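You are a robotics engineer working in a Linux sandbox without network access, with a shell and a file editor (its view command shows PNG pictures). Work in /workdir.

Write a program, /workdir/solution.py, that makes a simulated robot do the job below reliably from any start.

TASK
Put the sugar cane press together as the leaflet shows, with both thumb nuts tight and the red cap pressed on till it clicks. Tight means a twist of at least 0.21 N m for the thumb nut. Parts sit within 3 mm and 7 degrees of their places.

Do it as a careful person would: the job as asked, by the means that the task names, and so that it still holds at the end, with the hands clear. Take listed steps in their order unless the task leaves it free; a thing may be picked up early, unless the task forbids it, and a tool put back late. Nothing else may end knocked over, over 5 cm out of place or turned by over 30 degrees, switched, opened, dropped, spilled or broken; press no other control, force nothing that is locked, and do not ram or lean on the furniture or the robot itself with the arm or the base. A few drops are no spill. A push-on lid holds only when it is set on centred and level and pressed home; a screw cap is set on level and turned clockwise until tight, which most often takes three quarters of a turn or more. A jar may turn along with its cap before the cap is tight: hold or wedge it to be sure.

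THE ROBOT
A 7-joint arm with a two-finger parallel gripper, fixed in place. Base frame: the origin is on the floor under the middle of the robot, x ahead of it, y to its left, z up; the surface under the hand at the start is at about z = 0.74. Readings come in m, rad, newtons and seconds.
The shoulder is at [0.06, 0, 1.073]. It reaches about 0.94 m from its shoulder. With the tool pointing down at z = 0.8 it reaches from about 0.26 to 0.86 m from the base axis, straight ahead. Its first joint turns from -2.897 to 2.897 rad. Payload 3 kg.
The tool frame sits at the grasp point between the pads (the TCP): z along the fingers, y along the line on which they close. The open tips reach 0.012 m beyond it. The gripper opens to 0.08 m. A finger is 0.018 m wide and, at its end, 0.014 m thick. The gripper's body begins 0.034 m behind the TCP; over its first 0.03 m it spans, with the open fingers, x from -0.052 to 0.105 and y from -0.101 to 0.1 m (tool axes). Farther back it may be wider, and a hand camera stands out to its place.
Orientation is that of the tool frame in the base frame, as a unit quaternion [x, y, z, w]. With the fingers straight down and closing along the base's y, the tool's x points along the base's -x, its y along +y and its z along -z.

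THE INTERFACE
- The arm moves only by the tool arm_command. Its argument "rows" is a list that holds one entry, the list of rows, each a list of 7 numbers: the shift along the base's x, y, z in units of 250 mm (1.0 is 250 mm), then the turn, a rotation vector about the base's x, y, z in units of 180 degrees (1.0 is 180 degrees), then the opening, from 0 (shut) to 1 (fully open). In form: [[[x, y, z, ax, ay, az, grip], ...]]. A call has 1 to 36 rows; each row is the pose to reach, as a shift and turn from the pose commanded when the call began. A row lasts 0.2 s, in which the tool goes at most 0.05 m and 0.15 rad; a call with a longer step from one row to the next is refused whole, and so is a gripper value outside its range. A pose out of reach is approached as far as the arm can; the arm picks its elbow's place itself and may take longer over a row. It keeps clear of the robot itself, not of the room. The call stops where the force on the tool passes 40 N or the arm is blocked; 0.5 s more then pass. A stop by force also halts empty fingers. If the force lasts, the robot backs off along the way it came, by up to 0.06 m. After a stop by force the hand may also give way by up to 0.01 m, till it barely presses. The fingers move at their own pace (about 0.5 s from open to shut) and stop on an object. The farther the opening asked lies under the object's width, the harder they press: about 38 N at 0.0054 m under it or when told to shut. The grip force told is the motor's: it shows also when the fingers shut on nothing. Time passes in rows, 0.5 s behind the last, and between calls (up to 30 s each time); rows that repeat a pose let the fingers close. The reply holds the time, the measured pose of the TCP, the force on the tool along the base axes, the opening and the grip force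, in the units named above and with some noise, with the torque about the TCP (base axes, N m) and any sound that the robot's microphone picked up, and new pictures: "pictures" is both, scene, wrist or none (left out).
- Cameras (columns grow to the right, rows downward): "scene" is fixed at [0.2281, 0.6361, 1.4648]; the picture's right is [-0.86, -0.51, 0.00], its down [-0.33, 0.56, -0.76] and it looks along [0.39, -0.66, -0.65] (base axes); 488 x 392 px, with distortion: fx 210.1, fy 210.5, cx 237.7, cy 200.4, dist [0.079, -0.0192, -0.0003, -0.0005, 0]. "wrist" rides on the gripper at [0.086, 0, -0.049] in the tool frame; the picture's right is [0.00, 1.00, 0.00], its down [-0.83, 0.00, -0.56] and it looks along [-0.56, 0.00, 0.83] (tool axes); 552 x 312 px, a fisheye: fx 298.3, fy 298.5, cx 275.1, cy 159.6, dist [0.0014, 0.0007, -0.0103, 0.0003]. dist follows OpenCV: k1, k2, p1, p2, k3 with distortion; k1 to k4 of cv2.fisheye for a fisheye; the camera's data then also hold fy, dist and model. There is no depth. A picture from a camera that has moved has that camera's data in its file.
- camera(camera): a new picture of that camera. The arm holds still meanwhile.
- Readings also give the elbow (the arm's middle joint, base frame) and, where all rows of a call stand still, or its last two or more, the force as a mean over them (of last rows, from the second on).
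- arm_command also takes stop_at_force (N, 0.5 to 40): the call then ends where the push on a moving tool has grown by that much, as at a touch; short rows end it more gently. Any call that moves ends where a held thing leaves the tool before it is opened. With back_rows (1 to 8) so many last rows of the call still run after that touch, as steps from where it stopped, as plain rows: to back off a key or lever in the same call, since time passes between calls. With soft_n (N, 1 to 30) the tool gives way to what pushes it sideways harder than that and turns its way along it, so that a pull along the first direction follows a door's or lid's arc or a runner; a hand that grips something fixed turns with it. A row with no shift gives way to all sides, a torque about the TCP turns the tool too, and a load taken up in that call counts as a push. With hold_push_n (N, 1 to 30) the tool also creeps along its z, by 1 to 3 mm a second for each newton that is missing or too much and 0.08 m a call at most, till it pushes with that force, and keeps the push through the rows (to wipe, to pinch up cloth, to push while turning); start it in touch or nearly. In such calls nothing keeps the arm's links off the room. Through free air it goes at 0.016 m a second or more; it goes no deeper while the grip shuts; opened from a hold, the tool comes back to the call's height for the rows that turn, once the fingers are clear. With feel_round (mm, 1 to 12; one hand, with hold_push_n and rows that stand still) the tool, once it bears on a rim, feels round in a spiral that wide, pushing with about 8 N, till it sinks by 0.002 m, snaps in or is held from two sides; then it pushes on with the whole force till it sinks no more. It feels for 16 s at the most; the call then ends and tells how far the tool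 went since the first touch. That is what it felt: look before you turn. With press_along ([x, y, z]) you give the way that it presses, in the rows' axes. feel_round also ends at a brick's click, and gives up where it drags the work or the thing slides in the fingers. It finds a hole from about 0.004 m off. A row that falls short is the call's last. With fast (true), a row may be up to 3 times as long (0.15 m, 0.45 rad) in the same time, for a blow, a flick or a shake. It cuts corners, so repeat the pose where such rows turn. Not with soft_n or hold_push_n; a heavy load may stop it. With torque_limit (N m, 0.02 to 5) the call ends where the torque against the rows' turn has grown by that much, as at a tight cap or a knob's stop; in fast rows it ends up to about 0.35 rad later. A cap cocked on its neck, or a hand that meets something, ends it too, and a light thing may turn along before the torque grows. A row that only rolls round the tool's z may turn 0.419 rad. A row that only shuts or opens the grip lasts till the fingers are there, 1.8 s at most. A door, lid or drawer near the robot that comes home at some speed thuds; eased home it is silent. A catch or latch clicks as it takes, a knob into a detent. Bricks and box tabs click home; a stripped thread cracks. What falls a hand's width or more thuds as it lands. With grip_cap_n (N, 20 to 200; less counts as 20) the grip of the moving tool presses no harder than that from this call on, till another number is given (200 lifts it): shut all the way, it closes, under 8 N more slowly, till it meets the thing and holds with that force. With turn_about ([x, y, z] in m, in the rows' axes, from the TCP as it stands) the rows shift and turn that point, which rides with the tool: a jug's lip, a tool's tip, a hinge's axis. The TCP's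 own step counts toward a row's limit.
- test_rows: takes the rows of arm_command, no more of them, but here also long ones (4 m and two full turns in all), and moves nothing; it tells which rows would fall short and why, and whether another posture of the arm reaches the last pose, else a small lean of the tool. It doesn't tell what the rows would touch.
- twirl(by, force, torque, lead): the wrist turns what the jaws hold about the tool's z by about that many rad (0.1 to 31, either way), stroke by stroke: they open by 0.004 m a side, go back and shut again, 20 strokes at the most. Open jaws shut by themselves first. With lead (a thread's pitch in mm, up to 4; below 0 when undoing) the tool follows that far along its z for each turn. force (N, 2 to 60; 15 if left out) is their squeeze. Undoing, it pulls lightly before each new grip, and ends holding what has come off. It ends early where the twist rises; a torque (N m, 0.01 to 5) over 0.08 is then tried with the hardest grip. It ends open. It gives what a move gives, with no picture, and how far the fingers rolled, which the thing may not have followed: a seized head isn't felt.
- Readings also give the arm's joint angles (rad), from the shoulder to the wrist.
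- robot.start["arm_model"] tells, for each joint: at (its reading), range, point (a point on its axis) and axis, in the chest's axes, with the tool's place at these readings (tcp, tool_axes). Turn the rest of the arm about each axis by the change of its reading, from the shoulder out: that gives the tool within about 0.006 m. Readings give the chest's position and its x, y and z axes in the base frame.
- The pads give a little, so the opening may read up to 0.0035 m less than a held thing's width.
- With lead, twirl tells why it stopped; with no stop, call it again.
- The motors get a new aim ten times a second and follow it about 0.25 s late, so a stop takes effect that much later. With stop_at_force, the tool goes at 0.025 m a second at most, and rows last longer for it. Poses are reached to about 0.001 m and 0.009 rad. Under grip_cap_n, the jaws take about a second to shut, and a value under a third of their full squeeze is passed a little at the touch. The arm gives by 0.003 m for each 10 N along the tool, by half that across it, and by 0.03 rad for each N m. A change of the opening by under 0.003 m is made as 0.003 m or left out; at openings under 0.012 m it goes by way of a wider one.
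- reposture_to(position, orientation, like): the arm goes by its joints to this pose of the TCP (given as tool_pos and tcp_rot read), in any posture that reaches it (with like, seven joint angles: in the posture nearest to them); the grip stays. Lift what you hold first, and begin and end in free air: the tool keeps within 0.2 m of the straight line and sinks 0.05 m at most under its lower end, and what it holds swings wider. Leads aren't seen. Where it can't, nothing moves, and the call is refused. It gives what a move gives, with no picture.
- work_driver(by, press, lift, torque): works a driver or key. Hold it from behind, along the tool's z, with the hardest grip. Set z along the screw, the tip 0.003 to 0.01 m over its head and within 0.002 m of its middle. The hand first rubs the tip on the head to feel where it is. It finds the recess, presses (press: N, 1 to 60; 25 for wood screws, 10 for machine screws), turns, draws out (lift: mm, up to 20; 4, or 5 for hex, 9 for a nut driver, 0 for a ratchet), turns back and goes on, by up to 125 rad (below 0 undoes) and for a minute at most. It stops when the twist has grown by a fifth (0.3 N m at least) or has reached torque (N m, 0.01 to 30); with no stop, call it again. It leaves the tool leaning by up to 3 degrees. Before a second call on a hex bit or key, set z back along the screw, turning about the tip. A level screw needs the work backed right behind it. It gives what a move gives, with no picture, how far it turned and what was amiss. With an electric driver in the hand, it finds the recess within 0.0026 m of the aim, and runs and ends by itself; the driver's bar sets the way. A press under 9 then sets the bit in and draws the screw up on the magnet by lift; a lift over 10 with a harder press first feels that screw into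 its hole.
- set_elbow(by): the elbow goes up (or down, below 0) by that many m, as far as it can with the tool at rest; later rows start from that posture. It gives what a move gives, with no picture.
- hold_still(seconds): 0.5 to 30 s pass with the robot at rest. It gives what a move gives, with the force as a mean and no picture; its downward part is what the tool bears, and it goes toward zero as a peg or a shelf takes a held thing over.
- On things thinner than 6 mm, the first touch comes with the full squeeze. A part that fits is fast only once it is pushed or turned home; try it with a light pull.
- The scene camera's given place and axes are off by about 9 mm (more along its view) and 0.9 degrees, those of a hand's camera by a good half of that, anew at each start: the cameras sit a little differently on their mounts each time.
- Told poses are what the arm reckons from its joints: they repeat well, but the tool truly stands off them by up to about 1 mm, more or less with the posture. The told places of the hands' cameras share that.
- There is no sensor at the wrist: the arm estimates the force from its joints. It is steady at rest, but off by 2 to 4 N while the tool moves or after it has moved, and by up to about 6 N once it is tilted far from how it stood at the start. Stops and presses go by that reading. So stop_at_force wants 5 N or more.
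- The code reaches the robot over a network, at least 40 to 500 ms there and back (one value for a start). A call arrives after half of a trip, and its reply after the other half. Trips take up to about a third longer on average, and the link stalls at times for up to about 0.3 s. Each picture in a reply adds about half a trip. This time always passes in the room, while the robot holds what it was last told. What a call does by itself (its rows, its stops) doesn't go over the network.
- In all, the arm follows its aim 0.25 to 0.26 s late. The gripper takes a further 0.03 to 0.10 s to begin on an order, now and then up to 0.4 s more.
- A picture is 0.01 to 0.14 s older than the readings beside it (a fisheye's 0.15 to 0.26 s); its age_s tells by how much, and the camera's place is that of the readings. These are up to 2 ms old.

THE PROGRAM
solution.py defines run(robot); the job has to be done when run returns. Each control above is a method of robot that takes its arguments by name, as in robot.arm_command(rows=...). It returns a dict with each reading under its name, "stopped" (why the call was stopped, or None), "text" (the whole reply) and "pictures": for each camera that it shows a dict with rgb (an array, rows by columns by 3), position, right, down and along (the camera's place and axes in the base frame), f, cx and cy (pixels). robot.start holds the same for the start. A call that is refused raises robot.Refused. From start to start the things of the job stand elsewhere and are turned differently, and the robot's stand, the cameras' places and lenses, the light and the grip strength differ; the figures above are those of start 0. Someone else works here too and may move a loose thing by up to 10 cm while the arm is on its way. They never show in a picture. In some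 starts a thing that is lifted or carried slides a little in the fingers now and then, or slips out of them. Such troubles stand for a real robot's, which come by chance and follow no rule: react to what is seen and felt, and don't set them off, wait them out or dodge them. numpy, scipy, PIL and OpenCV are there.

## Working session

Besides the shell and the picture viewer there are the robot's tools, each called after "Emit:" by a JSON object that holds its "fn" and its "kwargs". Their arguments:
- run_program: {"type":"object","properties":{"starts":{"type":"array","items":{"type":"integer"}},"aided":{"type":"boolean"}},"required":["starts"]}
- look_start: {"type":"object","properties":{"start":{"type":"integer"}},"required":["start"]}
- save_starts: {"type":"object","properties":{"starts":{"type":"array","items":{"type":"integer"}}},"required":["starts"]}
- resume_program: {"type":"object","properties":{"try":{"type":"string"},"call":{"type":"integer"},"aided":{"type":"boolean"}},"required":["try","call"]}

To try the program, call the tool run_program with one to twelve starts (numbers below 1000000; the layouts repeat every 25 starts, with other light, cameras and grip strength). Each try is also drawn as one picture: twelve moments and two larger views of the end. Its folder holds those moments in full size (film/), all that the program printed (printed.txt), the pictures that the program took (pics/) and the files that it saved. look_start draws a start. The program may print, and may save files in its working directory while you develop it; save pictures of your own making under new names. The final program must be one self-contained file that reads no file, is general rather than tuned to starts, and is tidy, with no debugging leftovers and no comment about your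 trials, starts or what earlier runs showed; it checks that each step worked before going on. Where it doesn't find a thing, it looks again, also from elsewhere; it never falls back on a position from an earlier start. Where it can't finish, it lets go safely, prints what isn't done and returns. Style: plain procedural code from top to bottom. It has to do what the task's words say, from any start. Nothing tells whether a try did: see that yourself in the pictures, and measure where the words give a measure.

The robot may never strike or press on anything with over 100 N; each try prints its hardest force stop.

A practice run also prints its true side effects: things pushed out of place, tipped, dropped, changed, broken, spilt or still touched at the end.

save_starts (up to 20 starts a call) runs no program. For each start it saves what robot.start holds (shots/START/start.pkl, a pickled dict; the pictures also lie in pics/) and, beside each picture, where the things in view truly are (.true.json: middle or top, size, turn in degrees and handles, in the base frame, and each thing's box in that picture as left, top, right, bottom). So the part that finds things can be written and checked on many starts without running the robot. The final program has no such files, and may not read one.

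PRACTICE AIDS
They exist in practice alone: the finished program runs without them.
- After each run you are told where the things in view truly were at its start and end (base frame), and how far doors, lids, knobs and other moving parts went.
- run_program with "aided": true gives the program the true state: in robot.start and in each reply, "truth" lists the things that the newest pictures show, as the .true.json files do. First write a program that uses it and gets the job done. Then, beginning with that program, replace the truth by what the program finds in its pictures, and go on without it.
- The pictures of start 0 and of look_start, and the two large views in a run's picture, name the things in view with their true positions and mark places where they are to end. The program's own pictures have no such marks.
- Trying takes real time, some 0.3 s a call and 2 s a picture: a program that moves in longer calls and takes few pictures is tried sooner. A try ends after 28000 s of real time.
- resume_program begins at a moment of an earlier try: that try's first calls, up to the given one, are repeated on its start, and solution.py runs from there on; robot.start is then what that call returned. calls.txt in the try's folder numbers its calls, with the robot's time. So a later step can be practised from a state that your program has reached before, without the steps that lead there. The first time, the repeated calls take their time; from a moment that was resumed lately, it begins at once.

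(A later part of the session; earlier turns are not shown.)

```bash
cd /workdir && cat src/a_head.py src/b_shapes.py src/c_views.py
```

```text
"""Assembles the sugar cane press as its leaflet shows.

The hand camera is calibrated on the press base, the bench is surveyed, and each part is
then looked at closely, picked up, measured in the hand and set in its place by touch.
Lengths are in metres unless a table says millimetres; a pose is a 4 x 4 matrix.
"""
from contextlib import suppress
from itertools import islice, product

import cv2
import numpy as np
from scipy.optimize import least_squares
from scipy.spatial.transform import Rotation

MM = 0.001
DEG = np.pi / 180
TABLE = 0.74
UP = np.array([0.0, 0.0, 1.0])

state = {}


# ---------------------------------------------------------------- poses

def pose_of(x=0.0, y=0.0, z=0.0, yaw=0.0):
    c, s = np.cos(yaw), np.sin(yaw)
    return np.array([[c, -s, 0, x], [s, c, 0, y], [0, 0, 1, z], [0, 0, 0, 1.0]])


def turned(vector):
    pose = np.eye(4)
    pose[:3, :3] = Rotation.from_rotvec(vector).as_matrix()
    return pose


def shifted(pose, by):
    return pose_of(*by) @ pose


def inverse(pose):
    return np.linalg.inv(pose)


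def carry(pose, points):
    return np.asarray(points) @ pose[:3, :3].T + pose[:3, 3]


def yaw_of(pose):
    return np.arctan2(pose[1, 0], pose[0, 0])


def azimuth(point):
    return np.arctan2(point[1], point[0])


def wrap(angle, period=2 * np.pi):
    return (angle + period / 2) % period - period / 2


def gap(a, b):
    """Level distance between two poses."""
    return np.linalg.norm(a[:2, 3] - b[:2, 3])


def turn_between(a, b):
    return Rotation.from_matrix(b[:3, :3] @ a[:3, :3].T).as_rotvec()


# ---------------------------------------------------------------- shapes (millimetres)
# A solid is (x, y, half x, half y, bottom, top); a half y of 0 makes it round.
# An edge is an array of points with their directions. Each part stands on its origin.

def ring(radius, z, x=0.0):
    a = np.linspace(0, 2 * np.pi, int(np.clip(radius * 4, 20, 60)), endpoint=False)
    return np.c_[x + radius * np.cos(a), radius * np.sin(a), z + 0 * a, -np.sin(a), np.cos(a), 0 * a]


def line(a, b, step=3.0):
    a, b = np.array(a, float), np.array(b, float)
    length = np.linalg.norm(b - a)
    count = max(2, int(length / step))
    along = (np.arange(count)[:, None] + 1) / (count + 1)
    return np.c_[a + (b - a) * along, np.tile((b - a) / length, (count, 1))]


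def frame(half_x, half_y, z, step=3.0):
    corners = [(half_x, half_y, z), (-half_x, half_y, z), (-half_x, -half_y, z), (half_x, -half_y, z)]
    return np.vstack([line(corners[i - 1], corners[i], step) for i in range(4)])


def posts(half_x, half_y, bottom, top, step=2.0):
    return np.vstack([line((i * half_x, j * half_y, bottom), (i * half_x, j * half_y, top), step)
                      for i in (-1, 1) for j in (-1, 1)])


def teeth(z):
    flanks = [line((20.5, side * 2.7, z), (27.3, side * 1.5, z), 1.3) for side in (-1, 1)]
    flanks = np.vstack(flanks + [line((27.5, -1.2, z), (27.5, 1.2, z))])
    turns = [pose_of(yaw=30 * k * DEG) for k in range(12)]
    return np.vstack([np.c_[carry(t, flanks[:, :3]), carry(t, flanks[:, 3:])] for t in turns])


def skin_of(solids):
    """Points all over the solids' sides and tops."""
    points = []
    for x, y, half_x, half_y, bottom, top in solids:
        step = 6 if half_x < 150 else 15
        rim = frame(half_x, half_y, 0, step)[:, :3] if half_y else ring(half_x, 0)[:, :3]
        points += [rim + (x, y, z) for z in np.linspace(top, bottom, int((top - bottom) / step) + 2)]
        points += [rim * scale + (x, y, top) for scale in (0.3, 0.65)]
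    return np.vstack(points)


def shape(solids, edges=(), outlined=()):
    """Outlined lists the round solids whose sides give edges to fit."""
    solids = np.array([solid for solid in solids if solid[5] > solid[4]], float)
    x, y, half_x, half_y, bottom, top = solids.T
    half_y = np.where(half_y > 0, half_y, half_x)
    boxes = np.c_[x - half_x, y - half_y, bottom, x + half_x, y + half_y, top] * MM
    middle = np.average(boxes[:, :3] + boxes[:, 3:], axis=0, weights=half_x * half_y * (top - bottom)) / 2
    return {"solids": solids * MM, "outlined": solids[list(outlined)] * MM, "skin": skin_of(solids) * MM,
            "edges": np.vstack([np.zeros((0, 6)), *edges]) * [MM, MM, MM, 1, 1, 1],
            "boxes": boxes, "middle": middle}


def square_spindle(top):
    return [posts(4, 4, 95, top - 1), frame(4, 4, top, 0.8)]


def roller_shape(square_top, top):
    solids = [(0, 0, 5.5, 0, 0, 17), (0, 0, 22.2, 0, 17, 77), (0, 0, 6, 0, 77, 94),
              (0, 0, 4, 4, 94, square_top), (0, 0, 3.6, 0, square_top, top)]
    edges = [ring(22.2, z) for z in (17, 23, 71, 77)] + [ring(21.1, 77), ring(6, 94), ring(5.5, 0)]
    return shape(solids, edges + square_spindle(square_top), (0, 1, 4) if top > square_top else (0, 1))


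SOCKET_X, STUD_X = 24, 80
RIM = 26
SHAPES = {
    "base": shape(
        [(0, 0, 104.4, 59.4, 0, 14), (0, 57.2, 104.4, 2.2, 0, RIM), (0, -57.2, 104.4, 2.2, 0, RIM), (0, -74, 16, 14, 0, RIM)]
        + [solid for side in (-1, 1) for solid in (
            (side * 102.2, 0, 2.2, 59.4, 0, RIM), (side * SOCKET_X, 0, 16, 0, 0, RIM),
            (side * STUD_X, 0, 11, 0, 0, 30), (side * STUD_X, 0, 4, 0, 0, 134))],
        [edge[(np.abs(edge[:, 0]) > 19) | (edge[:, 1] > 0)]
         for edge in (frame(104.4, 59.4, RIM, 4), frame(100.1, 55.1, RIM, 4))]
        + [ring(radius, z, side * x) for side in (-1, 1)
           for radius, z, x in ((16.1, RIM, SOCKET_X), (9.3, RIM, SOCKET_X), (11.1, 30, STUD_X))]),
    "bush": shape([(0, 0, 9, 0, 0, 9), (0, 0, 14, 0, 9, 21)],
                  [ring(14, 21), ring(14, 9), ring(7.3, 21), ring(8.5, 0), ring(5.8, 0)], [1]),
    "short roller": roller_shape(116, 116),
    "drive roller": roller_shape(130, 142),
    "sleeve": shape([(0, 0, 11, 0, 0, 72)], [ring(radius, z) for radius in (11, 5.5) for z in (0, 72)], [0]),
    "plate": shape([(0, 0, 97, 20, 0, 12)],
                   [frame(97, 20, 12), frame(97, 20, 0)]
                   + [ring(radius, 12, side * x) for side in (-1, 1)
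                      for radius, x in ((6.4, SOCKET_X), (4.8, STUD_X))]),
    "nut": shape([(0, 0, 9, 0, 0, 5), (0, 0, 14.3, 0, 5, 15)],
                 [ring(14, 15), ring(4.1, 15), ring(14.3, 5), ring(9, 0), ring(4.1, 0)], [1]),
    "gear": shape([(0, 0, 27, 0, 0, 12), (0, 0, 12, 0, 12, 24)],
                  [teeth(12), teeth(0), ring(12, 24), frame(4.4, 4.4, 24, 0.8), frame(4.4, 4.4, 0, 0.8)], [1]),
    "crank": shape([(0, 0, 12, 0, 0, 14), (45, 0, 45, 8, 0, 7), (84, 0, 8, 0, 7, 25), (84, 0, 10.5, 0, 25, 61)],
                   [ring(12, 14), ring(12, 0), frame(4.4, 4.4, 14, 0.8), ring(8, 7, 84)]
                   + [line((13, y, z), (78, y, z)) for y in (-8, 8) for z in (0, 7)], [0]),
    "cap": shape([(0, 0, 10.8, 0, 0, 16)], [ring(10.8, 0), ring(10.3, 16.2), ring(4, 0)], [0]),
    "holder": shape([(0, 0, 75, 40, 0, 26)],
                    [frame(75, 40, 26), frame(75, 40, 0)] + [ring(6, 26, x) for x in (-40, 40)]),
    "leaflet": shape([(0, 6.5 * k, 212, 89 - 6.5 * k, 19 * k - 17, 19 * k + 2) for k in range(14)],
                     [line((-212, -89, 3), (212, -89, 3), 6)]
                     + [line((x, -89, 3), (x, 86, 264), 6) for x in (-212, 212)]),
}
SQUARES = {kind: shape(SHAPES[kind]["solids"] / MM, edges) for kind, edges in (
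    ("short roller", square_spindle(116)), ("drive roller", square_spindle(130)), ("gear", [frame(4.4, 4.4, 24, 0.5)]))}
FINGER = shape([(0, 7, 9.5, 7, -8, 12), (0, 13, 11, 13, -42, -8)])


def blocked(solids, points, eye, shrink):
    """Which of the points the solids hide from the eye, all in the solids' frame."""
    way = eye - points + 1e-12
    hidden = np.zeros(len(points), bool)
    for x, y, half_x, half_y, bottom, top in solids:
        offset = points - (x, y, (bottom + top) / 2)
        half = np.array([half_x, half_y or half_x, (top - bottom) / 2]) - shrink
        a, b = (-half - offset) / way, (half - offset) / way
        enter, leave = np.minimum(a, b).max(1), np.maximum(a, b).min(1)
        if not half_y:
            square = (way[:, :2] ** 2).sum(1)
            middle = -(way[:, :2] * offset[:, :2]).sum(1) / square
            spread = middle ** 2 - ((offset[:, :2] ** 2).sum(1) - half[0] ** 2) / square
            root = np.sqrt(np.maximum(spread, 0))
            enter, leave = np.maximum(enter, middle - root), np.minimum(leave, middle + root)
        hidden |= (leave > np.maximum(enter, 0)) & (enter < 1) & (half[2] > 0)
    return hidden


def edges_seen(form, pose, eye, others):
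    """The shape's edges, in its own frame, that the eye sees past it and the other things."""
    local = carry(inverse(pose), eye)
    edges = [form["edges"]]
    for x, y, radius, _, bottom, top in form["outlined"]:
        to_eye = local[:2] - (x, y)
        spread = np.arccos(min(1.0, radius / np.linalg.norm(to_eye)))
        for angle in azimuth(to_eye) + np.array([-spread, spread]):
            foot = (x + radius * np.cos(angle), y + radius * np.sin(angle))
            edges.append(line((*foot, bottom), (*foot, top), 2 * MM))
    edges = np.vstack(edges)
    edges = edges[~blocked(form["solids"], edges[:, :3], local, 0.35 * MM)]
    for other, where in others:
        back = inverse(where)
        edges = edges[~blocked(other["solids"], carry(back @ pose, edges[:, :3]), carry(back, eye), -0.7 * MM)]
    return edges



def points_of(thing):
    return carry(thing["pose"], SHAPES[thing["kind"]]["skin"])


def middle_of(thing):
    return carry(thing["pose"], SHAPES[thing["kind"]]["middle"])


def upright(thing):
    return thing["pose"][2, 2] > 0.98


def lean_of(pose):
    """How many degrees a thing in this pose is tipped over."""
    return np.arccos(np.clip(pose[2, 2], -1, 1)) / DEG


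def tipped(thing):
    return abs(thing["pose"][2, 2]) < 0.98


def end_for_end(thing):
    middle = SHAPES[thing["kind"]]["middle"]
    return thing["pose"] @ pose_of(*middle) @ turned((0, np.pi, 0)) @ pose_of(*-middle)


def resting(kind, tilt, place):
    """The pose of a thing that rests at the place, tipped over by that many degrees; the crank tips round its arm."""
    if not tilt:
        return place
    axis = np.array((1, 0, 0) if kind == "crank" else (0, 1, 0))
    pose = turned(axis * tilt * DEG) @ pose_of(*-SHAPES[kind]["middle"])
    return place @ shifted(pose, -UP * carry(pose, SHAPES[kind]["skin"])[:, 2].min())


def inside(thing, points, shrink):
    """Which of the points lie that deep in the thing."""
    local, found = carry(inverse(thing["pose"]), points), np.zeros(len(points), bool)
    for x, y, half_x, half_y, bottom, top in SHAPES[thing["kind"]]["solids"]:
        off = np.abs(local - (x, y, (bottom + top) / 2))
        side = np.minimum(half_x - off[:, 0], half_y - off[:, 1]) if half_y else half_x - np.hypot(*off[:, :2].T)
        found |= np.minimum(side, (top - bottom) / 2 - off[:, 2]) > shrink
    return found

# ---------------------------------------------------------------- pictures

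def camera_told(picture):
    camera = np.eye(4)
    camera[:3] = np.array([picture[key] for key in ("right", "down", "along", "position")]).T
    camera[:3, :3] = Rotation.from_matrix(camera[:3, :3]).as_matrix()
    return camera


def mounted(view, mount):
    """The view with its camera placed by the tool's pose, which is told more finely than the camera's."""
    camera = view["tool"] @ state["camera"] @ pose_of(*mount[:3]) @ turned(mount[3:])
    return {**view, "camera": camera, "back": inverse(camera)}


def view_from(picture, tool, width):
    fingers = [(FINGER, tool @ pose_of(yaw=turn) @ pose_of(y=width / 2)) for turn in (0, np.pi)]
    return mounted({"tool": tool, "fingers": fingers, "lens": np.array(picture["dist"]),
                    "focal": np.array([picture["f"], picture["fy"]]),
                    "centre": np.array([picture["cx"], picture["cy"]]),
                    "rgb": cv2.GaussianBlur(picture["rgb"].astype(np.float32), (0, 0), 0.7)}, state["mount"])


def project(view, points):
    local = carry(view["back"], points)
    radius = np.hypot(local[..., 0], local[..., 1]) + 1e-12
    angle = np.minimum(np.arctan2(radius, local[..., 2]), 1.3)
    bent = angle * np.polyval([*view["lens"][3::-1], 1], angle ** 2)
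    return local[..., :2] * (bent / radius)[..., None] * view["focal"] + view["centre"]


def unproject(view, pixel, z):
    """The point at height z that shows at the pixel."""
    flat = (np.asarray(pixel) - view["centre"]) / view["focal"]
    bent = angle = np.linalg.norm(flat) + 1e-12
    for _ in range(5):
        angle = bent / np.polyval([*view["lens"][3::-1], 1], angle ** 2)
    camera = view["camera"]
    ray = camera[:3, :3] @ np.r_[flat / bent * np.sin(angle), np.cos(angle)]
    return camera[:3, 3] + ray * (z - camera[2, 3]) / min(ray[2], -1e-3)


def distance_to(view, point):
    return np.linalg.norm(point - view["camera"][:3, 3])


def within(view, pixels, margin=3):
    size = np.array(view["rgb"].shape[1::-1])
    return ((pixels > margin) & (pixels < size - 1 - margin)).all(-1)


def sample(image, pixels, method=cv2.INTER_LINEAR):
    return cv2.remap(image, pixels.astype(np.float32), None, method, borderMode=cv2.BORDER_REPLICATE)


def match_edges(view, form, pose, reach, others=()):
    """Finds the picture's edge near each seen edge point, up to reach pixels across it."""
    edges = edges_seen(form, pose, view["camera"][:3, 3], [*view["fingers"], *others])
    pixels = project(view, carry(pose, edges[:, :3]))
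    along = project(view, carry(pose, edges[:, :3] + 1e-4 * edges[:, 3:])) - pixels
    along /= np.linalg.norm(along, axis=1)[:, None] + 1e-12
    shown = within(view, pixels)
    points, pixels, along = edges[shown, :3], pixels[shown], along[shown]
    across = along[:, ::-1] * (1, -1)
    if not len(points):
        return points, pixels, across, np.zeros(0)
    steps = np.arange(-reach - 1, reach + 1.01, 0.5)
    path = pixels[:, None] + steps[:, None] * across[:, None]
    profile = sum(sample(view["rgb"], path + k * along[:, None], cv2.INTER_CUBIC) for k in (-1, 0, 1)) / 3
    slope = np.linalg.norm(profile[:, 2:] - profile[:, :-2], axis=2)
    left, middle, right, steps = slope[:, :-2], slope[:, 1:-1], slope[:, 2:], steps[2:-2]
    peaks = np.sqrt(middle) * (middle >= left) * (middle >= right) * np.exp(-0.5 * (steps / reach) ** 2)
    best = np.arange(len(points)), peaks.argmax(1)
    left, middle, right = left[best], middle[best], right[best]
    offset = steps[best[1]] + 0.25 * (left - right) / np.minimum(left - 2 * middle + right, -1e-6)
    contrast = middle * 170 / (np.minimum(profile.mean((1, 2)), 130) + 40)
    weight = np.clip((contrast - 3) / 9, 0, 1) * (peaks[best] > 0)
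    return points, pixels + np.clip(offset, -reach, reach)[:, None] * across, across, weight


def misses(view, match, pose):
    points, pixels, across, _ = match
    return ((project(view, carry(pose, points)) - pixels) * across).sum(1)


def edge_errors(views, matches, pose, reach):
    """The edges' misses in pixels, damped so that stray edges count little."""
    miss = np.concatenate([misses(view, match, pose) for view, match in zip(views, matches)]) / (0.3 * reach)
    weight = np.concatenate([match[3] for match in matches])
    return 0.3 * reach * np.sign(miss) * np.sqrt(weight * np.log1p(miss ** 2))


def votes(form, pose, views, others):
    """For each seen edge point of the shape, how clearly the pictures show an edge in its place (0 to 1)."""
    matches = [match_edges(view, form, pose, 1.5, others) for view in views]
    return np.concatenate([match[3] * (np.abs(misses(view, match, pose)) < 0.8) for view, match in zip(views, matches)])


def edges_shown(form, pose, views, others):
    """How many of the shape's edge points lie open to view in the pictures."""
    return len(votes(form, pose, views, others))


def agreement(form, pose, views, others):
    """The share of the shape's edges that the pictures show in their places."""
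    agree = votes(form, pose, views, others)
    return agree.sum() / (len(agree) + 10)


def fit(form, pose, views, slack, reaches=(4, 2.5, 1.5, 1.5), others=(), pivot=np.eye(4)):
    """Refines a pose on the pictures' edges; returns it with its agreement.

    Slack tells how far the pose may be off along and about the axes of the pivot, which is
    given in the shape's frame; 0 holds an axis fixed.
    """
    slack = np.array(slack, float)
    free = np.flatnonzero(slack)

    def moved(values):
        step = np.zeros(6)
        step[free] = values * slack[free]
        return pose @ pivot @ pose_of(*step[:3]) @ turned(step[3:]) @ inverse(pivot)

    values = np.zeros(len(free))
    for reach in reaches:
        matches = [match_edges(view, form, moved(values), reach, others) for view in views]
        values = least_squares(lambda x: np.r_[edge_errors(views, matches, moved(x), reach), x], values, max_nfev=4).x
    return moved(values), agreement(form, moved(values), views, others)


ON_TABLE = (10 * MM, 10 * MM, 0, 0, 0, 0.2)


# ---------------------------------------------------------------- the base and the camera's mount

def red_rings(view):
    """Pixels of the red patches that are about as large as the base's red socket."""
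    red, green, blue = np.moveaxis(view["rgb"] + 4, -1, 0)
    mask = ((red / green > 1.5) & (red / green > 1.3 * green / blue)).astype(np.uint8)
    outlines, _ = cv2.findContours(mask, cv2.RETR_EXTERNAL, cv2.CHAIN_APPROX_NONE)
    found = []
    for outline in outlines:
        moments = cv2.moments(cv2.convexHull(outline))
        if moments["m00"] > 30:
            pixel = np.array([moments["m10"], moments["m01"]]) / moments["m00"]
            distance = distance_to(view, unproject(view, pixel, TABLE + RIM * MM))
            width = np.sqrt(moments["m00"] * 4 / np.pi) * distance / view["focal"][0]
            if 24 * MM < width < 42 * MM and within(view, pixel, 18 * MM * view["focal"][0] / distance):
                found.append(pixel)
    return found


def spot_base(view):
    """The base's rough pose from one picture: a red socket in a green tray. Returns score, pose, pixel."""
    red, green, blue = np.moveaxis(view["rgb"] + 4, -1, 0)
    painted = ((green > 1.05 * red) & (green > 1.03 * blue)).astype(np.float32)
    inner, outer = [frame(105 + d, 60 + d, RIM - 5, 8)[:, :3] * MM for d in (-10, 14)]
    best = (0.0, None, None)
    for pixel in red_rings(view):
        socket = unproject(view, pixel, TABLE + (RIM - 2) * MM)
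        for yaw in np.arange(0, 360, 3) * DEG:
            pose = pose_of(socket[0], socket[1], TABLE, yaw) @ pose_of(-SOCKET_X * MM)
            tray, bench = [project(view, carry(pose, points)) for points in (inner, outer)]
            score = (sample(painted, tray[None])[0] * within(view, tray)).mean() - sample(painted, bench[None]).mean()
            if score > best[0]:
                best = (score, pose, pixel)
    return best


def calibrate(views):
    """Finds how the hand camera sits on its mount, and the base's pose; None without enough sightings."""
    sightings = [(view, *spot_base(view)) for view in views]
    sightings = [s for s in sightings if s[1] > 0.55]
    sightings = [s for s in sightings if gap(s[2], sightings[-1][2]) < 0.04]
    if len(sightings) < 4:
        return None
    views, newest = [s[0] for s in sightings], sightings[-1][2]
    usual = np.array([8 * MM] * 3 + [0.012] * 3)

    def socket_errors(x):
        socket = (x[6], x[7], TABLE + (RIM - 2) * MM)
        return np.concatenate([project(mounted(s[0], x[:6]), socket) - s[3] for s in sightings] + [x[:6] / usual])

    def base_errors(x):
        trial = [mounted(view, x[:6]) for view in views]
        return np.r_[edge_errors(trial, matches, pose_of(x[6], x[7], TABLE, x[8]), reach), x[:6] / usual]

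    x = np.r_[np.zeros(6), carry(newest, (SOCKET_X * MM, 0, 0))[:2]]
    x = least_squares(socket_errors, x, x_scale=0.01, loss="soft_l1").x
    yaw = yaw_of(newest) + np.median([wrap(yaw_of(s[2]) - yaw_of(newest)) for s in sightings])
    base = pose_of(x[6], x[7], TABLE, yaw) @ pose_of(-SOCKET_X * MM)
    base, _ = fit(SHAPES["base"], base, [mounted(view, x[:6]) for view in views], ON_TABLE, (5, 3, 2))
    x = np.r_[x[:6], base[:2, 3], yaw_of(base)]
    for reach in (3, 3, 3, 2, 2, 2, 1.5, 1.5):
        matches = [match_edges(mounted(view, x[:6]), SHAPES["base"], base, reach) for view in views]
        x = least_squares(base_errors, x, x_scale=0.01, max_nfev=10).x
        base = pose_of(x[6], x[7], TABLE, x[8])
    state["mount"] = x[:6]
    return base
```

```bash
cd /workdir && cat src/d_find.py
```

```text
# ---------------------------------------------------------------- finding things by colour
# Colours are logarithms relative to the bench's wood: red over green, green over blue, brightness.

COLOURS = {
    "wood": ((-0.09, 0.09), (-0.13, 0.15), (-9, 9)),
    "green": ((-0.9, -0.38), (-0.27, 0.05), (-9, 0.3)),
    "red": ((0.45, 9), (-9, 0.1), (-9, 9)),
    "brass": ((-0.17, 0.12), (0.22, 9), (-9, 9)),
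    "brown": ((0.1, 0.5), (-0.02, 9), (-9, 9)),
    "pink": ((-0.04, 9), (-9, -0.11), (-9, 9)),
    "grey": ((-0.38, -0.08), (-9, -0.15), (-1.0, 9)),
    "black": ((-0.36, 0.2), (-9, 0.15), (-9, -0.7)),
    "dark": ((-9, 9), (-9, 9), (-9, -0.6)),
    "steel": ((-0.38, -0.08), (-9, -0.15), (-9, 9)),
}
CELL = 2.5 * MM


def disc(inner, outer, x=0.0):
    grid = np.mgrid[-outer:outer + 0.1, -outer:outer + 0.1].reshape(2, -1).T
    radius = np.linalg.norm(grid, axis=1)
    return grid[(radius >= inner) & (radius <= outer)] + (x, 0)


def patch(half_x, half_y, x=0.0, y=0.0):
    return np.mgrid[-half_x:half_x + 0.1:1.5, -half_y:half_y + 0.1:1.5].reshape(2, -1).T + (x, y)


def border(half_x, half_y, x=0.0):
    return np.vstack([frame(half_x + d, half_y + d, 0, 1.5)[:, :2] for d in (0, 2, 4, 6)]) + (x, 0)


def roller_looks(band):
    standing = [("rusty", z, disc(0, 18), disc(28, 36), 1.5) for z in (24, 47, 70)]
    lying = [("rusty", 24, patch(20, 17), np.vstack([patch(20, 3, 0, y) for y in (-32, 32)]))]
    lying += [(band, 36, patch(2, 14, x), patch(2, 14, 0.65 * x), 3) for x in (-27, 27)]
    leaning = [("rusty", 28, disc(0, 24), disc(38, 46), 1.2)]
    return [([STANDING], (1, 1), standing), ([LYING], (180, 7.5), lying), ([20, 30, 40, 50, 60, 70, 80, 90, 105], (1, 1), leaning)]


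def crank_looks():
    standing = [("green", 8, np.vstack([disc(5, 11), patch(26, 6, 38)]), border(50, 18, 34), 1.3),
                ("brown", 40, disc(0, 7, 85), disc(18, 24, 85), 1.3)]
    looks = [([STANDING], (360, 6), standing)]
    for side in (-1, 1):
        arm, beside = patch(40, 2, -14, 18 * side), np.vstack([patch(30, 2, -16, y * side) for y in (2, 34)])
        lying = [("green", 13, arm, beside, 1.2), ("green", 14, disc(0, 6) + (-56, 15 * side), None),
                 ("brown", 14, patch(6, 18, 28, -14 * side), patch(6, 14, 28, 42 * side), 1.3)]
        looks.append(([86 * side], (360, 6), lying))
    return looks


STANDING, LYING, OVERTURNED = 0, 90, 180
# How each kind may look: the tilts that it may rest at, the turns to try (span and step in degrees), and its marks.
# A mark: colour, height, where it shows, where it does not, and a gain for faint marks.
LOOKS = {
    "base": [([STANDING], (360, 3), [("green", 24, border(95, 50), border(112, 67), 1.3),
                                     ("green", 20, patch(12, 8, 0, -76), patch(12, 8, 0, 76), 1.5)])],
    "leaflet": [([STANDING], (360, 3), [("grey", 3, patch(205, 12, 0, -74), patch(205, 8, 0, -102))]
                 + [("wood", 0, patch(12, 12, x, -84), None, 1.3) for x in (-232, 232)])],
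    "holder": [([STANDING], (180, 3), [("wood", 26, np.vstack([disc(10, 30, x) for x in (-40, 40)]), None)]
                + [("dark", 26, disc(0, 4, x), disc(10, 14, x), 1.5) for x in (-40, 40)])],
    "drive roller": roller_looks("red"),
    "short roller": roller_looks("steel"),
    "plate": [([STANDING], (180, 5), [("green", 10, patch(94, 17), border(103, 26))])],
    "crank": crank_looks(),
    "gear": [([STANDING], (1, 1), [("steel", 12, disc(7, 21), disc(32, 40)), ("steel", 12, disc(17, 21), None)])],
    "sleeve": [([STANDING], (1, 1), [("grey", 72, disc(6, 10), disc(14, 19), 1.3)]),
               ([LYING, 72, 108], (180, 10), [("grey", 15, patch(32, 6), patch(32, 4, 0, y)) for y in (-21, 21)]
                + [("grey", 15, patch(32, 6), patch(4, 6, x)) for x in (-48, 48)])],
    "bush": [([STANDING, 61, LYING], (1, 1), [("brass", 17, disc(6, 12), disc(19, 27))])],
    "nut": [([STANDING, 43, LYING], (1, 1), [("black", 12, disc(0, 12), disc(20, 27))])],
    "cap": [([STANDING, LYING], (1, 1), [("red", 11, disc(0, 9), disc(16, 22))])],
}


def learn_wood(views, base):
    around = carry(base, frame(135, 100, 0)[:, :3] * MM)
    colours = [sample(view["rgb"], project(view, around)[None])[0] for view in views]
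    state["wood"] = np.median(np.vstack(colours), axis=0)


def colour_maps(view):
    """How much each pixel is of each colour; 'clear' is 0 where the fingers show."""
    if "colours" not in view:
        red, green, blue = np.moveaxis(np.log((view["rgb"] + 4) / (state["wood"] + 4)), -1, 0)
        clear = np.zeros(red.shape, np.float32)
        clear[2:-2, 2:-2] = 1
        corners = np.vstack([frame(13, 16, z, 8)[:, :3] + (0, y, 0) for z, y in ((14, 13), (-20, 15))]) * MM
        for _, finger in view["fingers"]:
            cv2.fillConvexPoly(clear, cv2.convexHull(project(view, carry(finger, corners)).astype(np.int32)), 0)
        view["colours"] = {"clear": clear}
        for name, limits in COLOURS.items():
            depth = np.min([np.minimum(value - low, high - value)
                            for value, (low, high) in zip((red - green, green - blue, green), limits)], axis=0)
            view["colours"][name] = (np.clip(0.5 + depth / 0.08, 0, 1) * clear).astype(np.float32)
        view["colours"]["rusty"] = np.minimum(sum(view["colours"][name] for name in ("brown", "red", "pink")), 1)
    return view["colours"]


def slice_at(area, z, colour):
    """A colour on the level z millimetres over the bench, as a mean over the area's pictures."""
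    if (z, colour) not in area["slices"]:
        coarse = cv2.resize(area["grid"], None, fx=0.2, fy=0.2)
        points = np.dstack([coarse, np.full(coarse.shape[:2], TABLE + z * MM)])
        total = seen = 0
        for view in area["views"]:
            pixels = cv2.resize(project(view, points).astype(np.float32), area["grid"].shape[1::-1])
            total = total + sample(colour_maps(view)[colour], pixels)
            seen = seen + sample(colour_maps(view)["clear"], pixels)
        area["slices"][z, colour] = total / np.maximum(seen, 0.5)
    return area["slices"][z, colour]


def area_of(views, centre, half):
    steps = CELL * np.arange(-5 * (half // (5 * CELL)), 5 * (half // (5 * CELL)))
    area = {"views": views, "slices": {}, "grid": np.dstack(np.meshgrid(centre[0] + steps, centre[1] + steps))}
    wood = cv2.findNonZero(cv2.erode((slice_at(area, 0, "wood") > 0.6).astype(np.uint8), np.ones((7, 7))))
    area["on bench"] = np.zeros(area["grid"].shape[:2], np.float32)
    if wood is not None:
        cv2.fillConvexPoly(area["on bench"], cv2.convexHull(wood), 1)
    return area


def stencil(shows, lacks, yaw):
    groups = [(shows, 1.0)] + ([] if lacks is None else [(lacks, -1.0)])
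    reach = int(max(np.linalg.norm(points, axis=1).max() for points, _ in groups) * MM / CELL) + 2
    kernel = np.zeros((2 * reach + 1, 2 * reach + 1), np.float32)
    for points, sign in groups:
        cells = np.rint(points @ pose_of(yaw=yaw)[:2, :2].T * MM / CELL).astype(int) + reach
        np.add.at(kernel, (cells[:, 1], cells[:, 0]), sign / len(points))
    return kernel


def candidates(area, turns, marks):
    """The places in the area that show the marks, best first, as (score, pose)."""
    best = np.full(area["grid"].shape[:2], -1.0, np.float32)
    turn = np.zeros_like(best)
    for yaw in np.arange(0, *turns) * DEG:
        scores = np.minimum([cv2.filter2D(slice_at(area, z, colour), -1, stencil(shows, lacks, yaw)) * (gain[0] if gain else 1)
                             for colour, z, shows, lacks, *gain in marks], 1)
        score = np.sqrt(np.maximum(scores.min(0), 0) * np.maximum(scores.mean(0), 0))
        turn[score > best] = yaw
        best = np.maximum(best, score)
    best *= area["on bench"] * (np.abs(np.linalg.norm(area["grid"], axis=2) - 0.72) < 0.43)
    while best.max() > 0.15:
        row, column = np.unravel_index(best.argmax(), best.shape)
        yield float(best[row, column]), pose_of(*area["grid"][row, column], TABLE, turn[row, column])
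        cv2.circle(best, (int(column), int(row)), int(0.025 / CELL), -1, -1)


# ---------------------------------------------------------------- telling things by their edges

TURNED = ("bush", "sleeve", "nut", "cap")
LONG = ("short roller", "drive roller", "sleeve")
CLEAR, SURE, THERE = 0.58, 0.42, 0.27


def neighbours(thing):
    return [other for other in state["things"]
            if other is not thing and other is not state["held"] and gap(other["pose"], thing["pose"]) < 0.35]


def forms_of(things):
    return [(SHAPES[thing["kind"]], thing["pose"]) for thing in things]


def views_of(point, views, count):
    """The nearest pictures that show the point."""
    shown = [view for view in views if within(view, project(view, point), 15)
             and sample(colour_maps(view)["clear"], project(view, point)[None, None])[0, 0] > 0.5]
    return sorted(shown, key=lambda view: distance_to(view, point))[:count]


def fit_resting(thing, views, reaches, others, turning=True):
    """Fits a thing's place and turn on its support, and the tilt of a long one that lies or leans."""
    kind, level = thing["kind"], points_of(thing)[:, 2].min()
    spin = 0.2 * (turning and (kind not in TURNED or tipped(thing)))
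    tip = 0.1 * (turning and kind in LONG and 0.01 < abs(thing["pose"][2, 2]) < 0.98 and len(views) > 1)
    pivot = inverse(thing["pose"]) @ pose_of(*middle_of(thing), azimuth(thing["pose"][:2, 2]))
    thing["pose"], thing["agree"] = fit(SHAPES[kind], thing["pose"], views, (10 * MM, 10 * MM, 20 * MM * tip, 0, tip, spin),
                                        reaches, forms_of(others), pivot)
    thing["pose"] = shifted(thing["pose"], UP * (level - points_of(thing)[:, 2].min()))
    return thing


def bare_share(thing, views):
    """The share of a tipped, long thing's centre line where the pictures show only the bench."""
    if thing["kind"] not in LONG or not tipped(thing):
        return 0.0
    points = carry(thing["pose"], np.outer(np.arange(2 * MM, SHAPES[thing["kind"]]["boxes"][:, 5].max(), 4 * MM), UP))
    return np.mean([sample(colour_maps(view)["wood"], project(view, points)[None]) for view in views])


def fit_best(thing, views, reaches, others):
    """The same, from each pose that is easily mistaken for the thing's: slid along its length or end for end."""
    kind, level = thing["kind"], points_of(thing)[:, 2].min()
    swaps = kind in ("bush", "nut", "cap", "gear") and not tipped(thing) or kind not in ("sleeve", "crank") and abs(thing["pose"][2, 2]) < 0.3
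    slides = (0, -7 * MM, 7 * MM) if tipped(thing) or kind in ("plate", "crank") else (0,)
    spins = (0, 30 * DEG, 60 * DEG) if tipped(thing) and "roller" in kind else (0,)
    trials = []
    for end, slide, spin in product([thing["pose"], end_for_end(thing)][:1 + swaps], slides, spins):
        trial = {**thing, "pose": end @ (pose_of(z=slide, yaw=spin) if tipped(thing) else pose_of(x=slide))}
        trial["pose"] = shifted(trial["pose"], UP * (level - points_of(trial)[:, 2].min()))
        fit_resting(trial, views, reaches, others)
        agree = votes(SHAPES[kind], trial["pose"], views, forms_of(others))
        evidence = (agree * (1 - bare_share(trial, views)) ** 2 - 0.3).sum()
        trials.append({**trial, "pose": trial["pose"] @ pose_of(yaw=-spin), "evidence": evidence * (1 + 0.15 * upright(trial))})
    return max(trials, key=lambda trial: trial["evidence"])


def clashes(thing, others):
    points = points_of(thing)
    return any(inside(other, points, 1.5 * MM).mean() > 0.05 for other in others)


def levels_at(place, others):
    """The heights of the broad tops that a thing at the place may rest on."""
    tops = set()
    for other in others:
        local = carry(inverse(other["pose"]), place[:3, 3])
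        for x, y, half_x, half_y, _, top in SHAPES[other["kind"]]["solids"] if other["kind"] in ("base", "holder", "plate") else []:
            half = np.array([half_x, half_y or half_x])
            if half.min() > 0.015 and (np.abs(local[:2] - (x, y)) < half).all():
                tops.add(other["pose"][2, 3] + top)
    return sorted(tops) or [TABLE]


def fallen_rollers(poses, views):
    """Of the poses, each a little shifted, the few in which a roller covers its colours best."""
    body = np.vstack([ring(21, z)[::4, :3] for z in (25, 47, 69)]) * MM
    shifts = np.array(list(product(range(-12, 13, 3), range(-12, 13, 3), [0]))) * MM
    spindle = np.outer([3, 10, 84, 92, 100, 108], UP) * MM
    trials = []
    for pose in poses:
        rust, steel = [np.mean([sample(colour_maps(view)[colour], project(view, carry(pose, points) + shifts[:, None]))
                                for view in views], axis=(0, 2)) for colour, points in (("rusty", body), ("steel", spindle))]
        cover = rust * (0.75 + 0.25 * steel)
        trials.append((cover.max(), shifted(pose, shifts[cover.argmax()])))
    return [pose for cover, pose in sorted(trials, key=lambda trial: -trial[0])[:6] if cover > 0.55]


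def recognise(kind, tilts, place, any_turn, views, others):
    """The thing of this kind, resting at about the place, that the pictures bear out best; or None."""
    found = []
    for group in ({STANDING} & set(tilts), {LYING} & set(tilts), set(tilts) - {STANDING, LYING}):
        poses = [resting(kind, tilt, pose_of(*place[:2, 3], level, yaw_of(place) + turn * DEG))
                 for level, tilt in product(levels_at(place, others), group)
                 for turn in (range(0, 360, 12 if "roller" in kind else 20) if any_turn and tilt
                              else (-9, 0, 9) if tilt or kind == "gear" else [0])]
        if "roller" in kind and any_turn and any(group):
            poses = fallen_rollers(poses, views)
        trials = [{"kind": kind, "pose": pose} for pose in poses]
        trials = [fit_resting(trial, views, (6, 4, 2.5), others) for trial in trials if not clashes(trial, others)]
        found += [fit_best(trial, views, (2.5, 1.5, 1.5), others) for trial in sorted(trials, key=lambda trial: -trial["agree"])[:2]]
        if any(trial["agree"] > CLEAR for trial in found):
            break
    return max(found, key=lambda trial: trial["evidence"], default=None)


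def redness(roller, views):
    """How much redder a roller's bands show than its body."""
    tints = [0.0]
    for view, (z, sign) in product(views, ((20, 1), (74, 1), (35, -1), (59, -1))):
        points = ring(22.2, z)[:, :3] * MM
        facing = ((carry(inverse(roller["pose"]), view["camera"][:3, 3]) - points) * points)[:, :2].sum(1) > 0
        pixels = project(view, carry(roller["pose"], points[facing]))
        if facing.any() and within(view, pixels).all():
            red, green, _ = sample(view["rgb"] + 4, pixels[None])[0].T
            tints.append(sign * (np.log(red / green).mean() - np.log(state["wood"][0] / state["wood"][1]) - 0.2))
    return np.mean(tints)


def sightings(area, kind, wanted):
    """What in the area may be things of the kind, each with a score for its colours and edges."""
    found = []
    for tilts, turns, marks in LOOKS[kind]:
        tries = 3 + 2 * wanted
        for score, place in islice(candidates(area, turns, marks), 4 * tries):
            if not tries or sum(thing["score"] > CLEAR for thing in found) >= wanted:
                break
            views = views_of(place[:3, 3] + UP * marks[0][1] * MM, area["views"], 6 if kind == "leaflet" else 4)
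            others = [] if kind == "base" else neighbours({"pose": place})
            thing = views and recognise(kind, tilts, place, turns[0] == 1, views, others)
            tries -= bool(thing)
            if thing and ("roller" not in kind or (redness(thing, views) > 0) == (kind == "drive roller")):
                found.append({**thing, "score": thing["agree"] * score ** 0.3})
    return sorted(found, key=lambda thing: -thing["score"])


def find_square(thing, views, others):
    """Turns a standing roller, or a gear by whole teeth, so that its square agrees with the pictures."""
    step, slack = (30, 0) if thing["kind"] == "gear" else (15, 0.15)
    trials = [fit(SQUARES[thing["kind"]], thing["pose"] @ pose_of(yaw=turn * DEG), views,
                  (0.5 * MM, 0.5 * MM, 0, 0, 0, slack), (2.5, 1.5, 1.2), forms_of(others)) for turn in range(-30, 60, step)]
    pose = max(trials, key=lambda trial: trial[1])[0]
    thing["pose"] = thing["pose"] @ pose_of(yaw=wrap(yaw_of(pose) - yaw_of(thing["pose"]), np.pi / 2))
```

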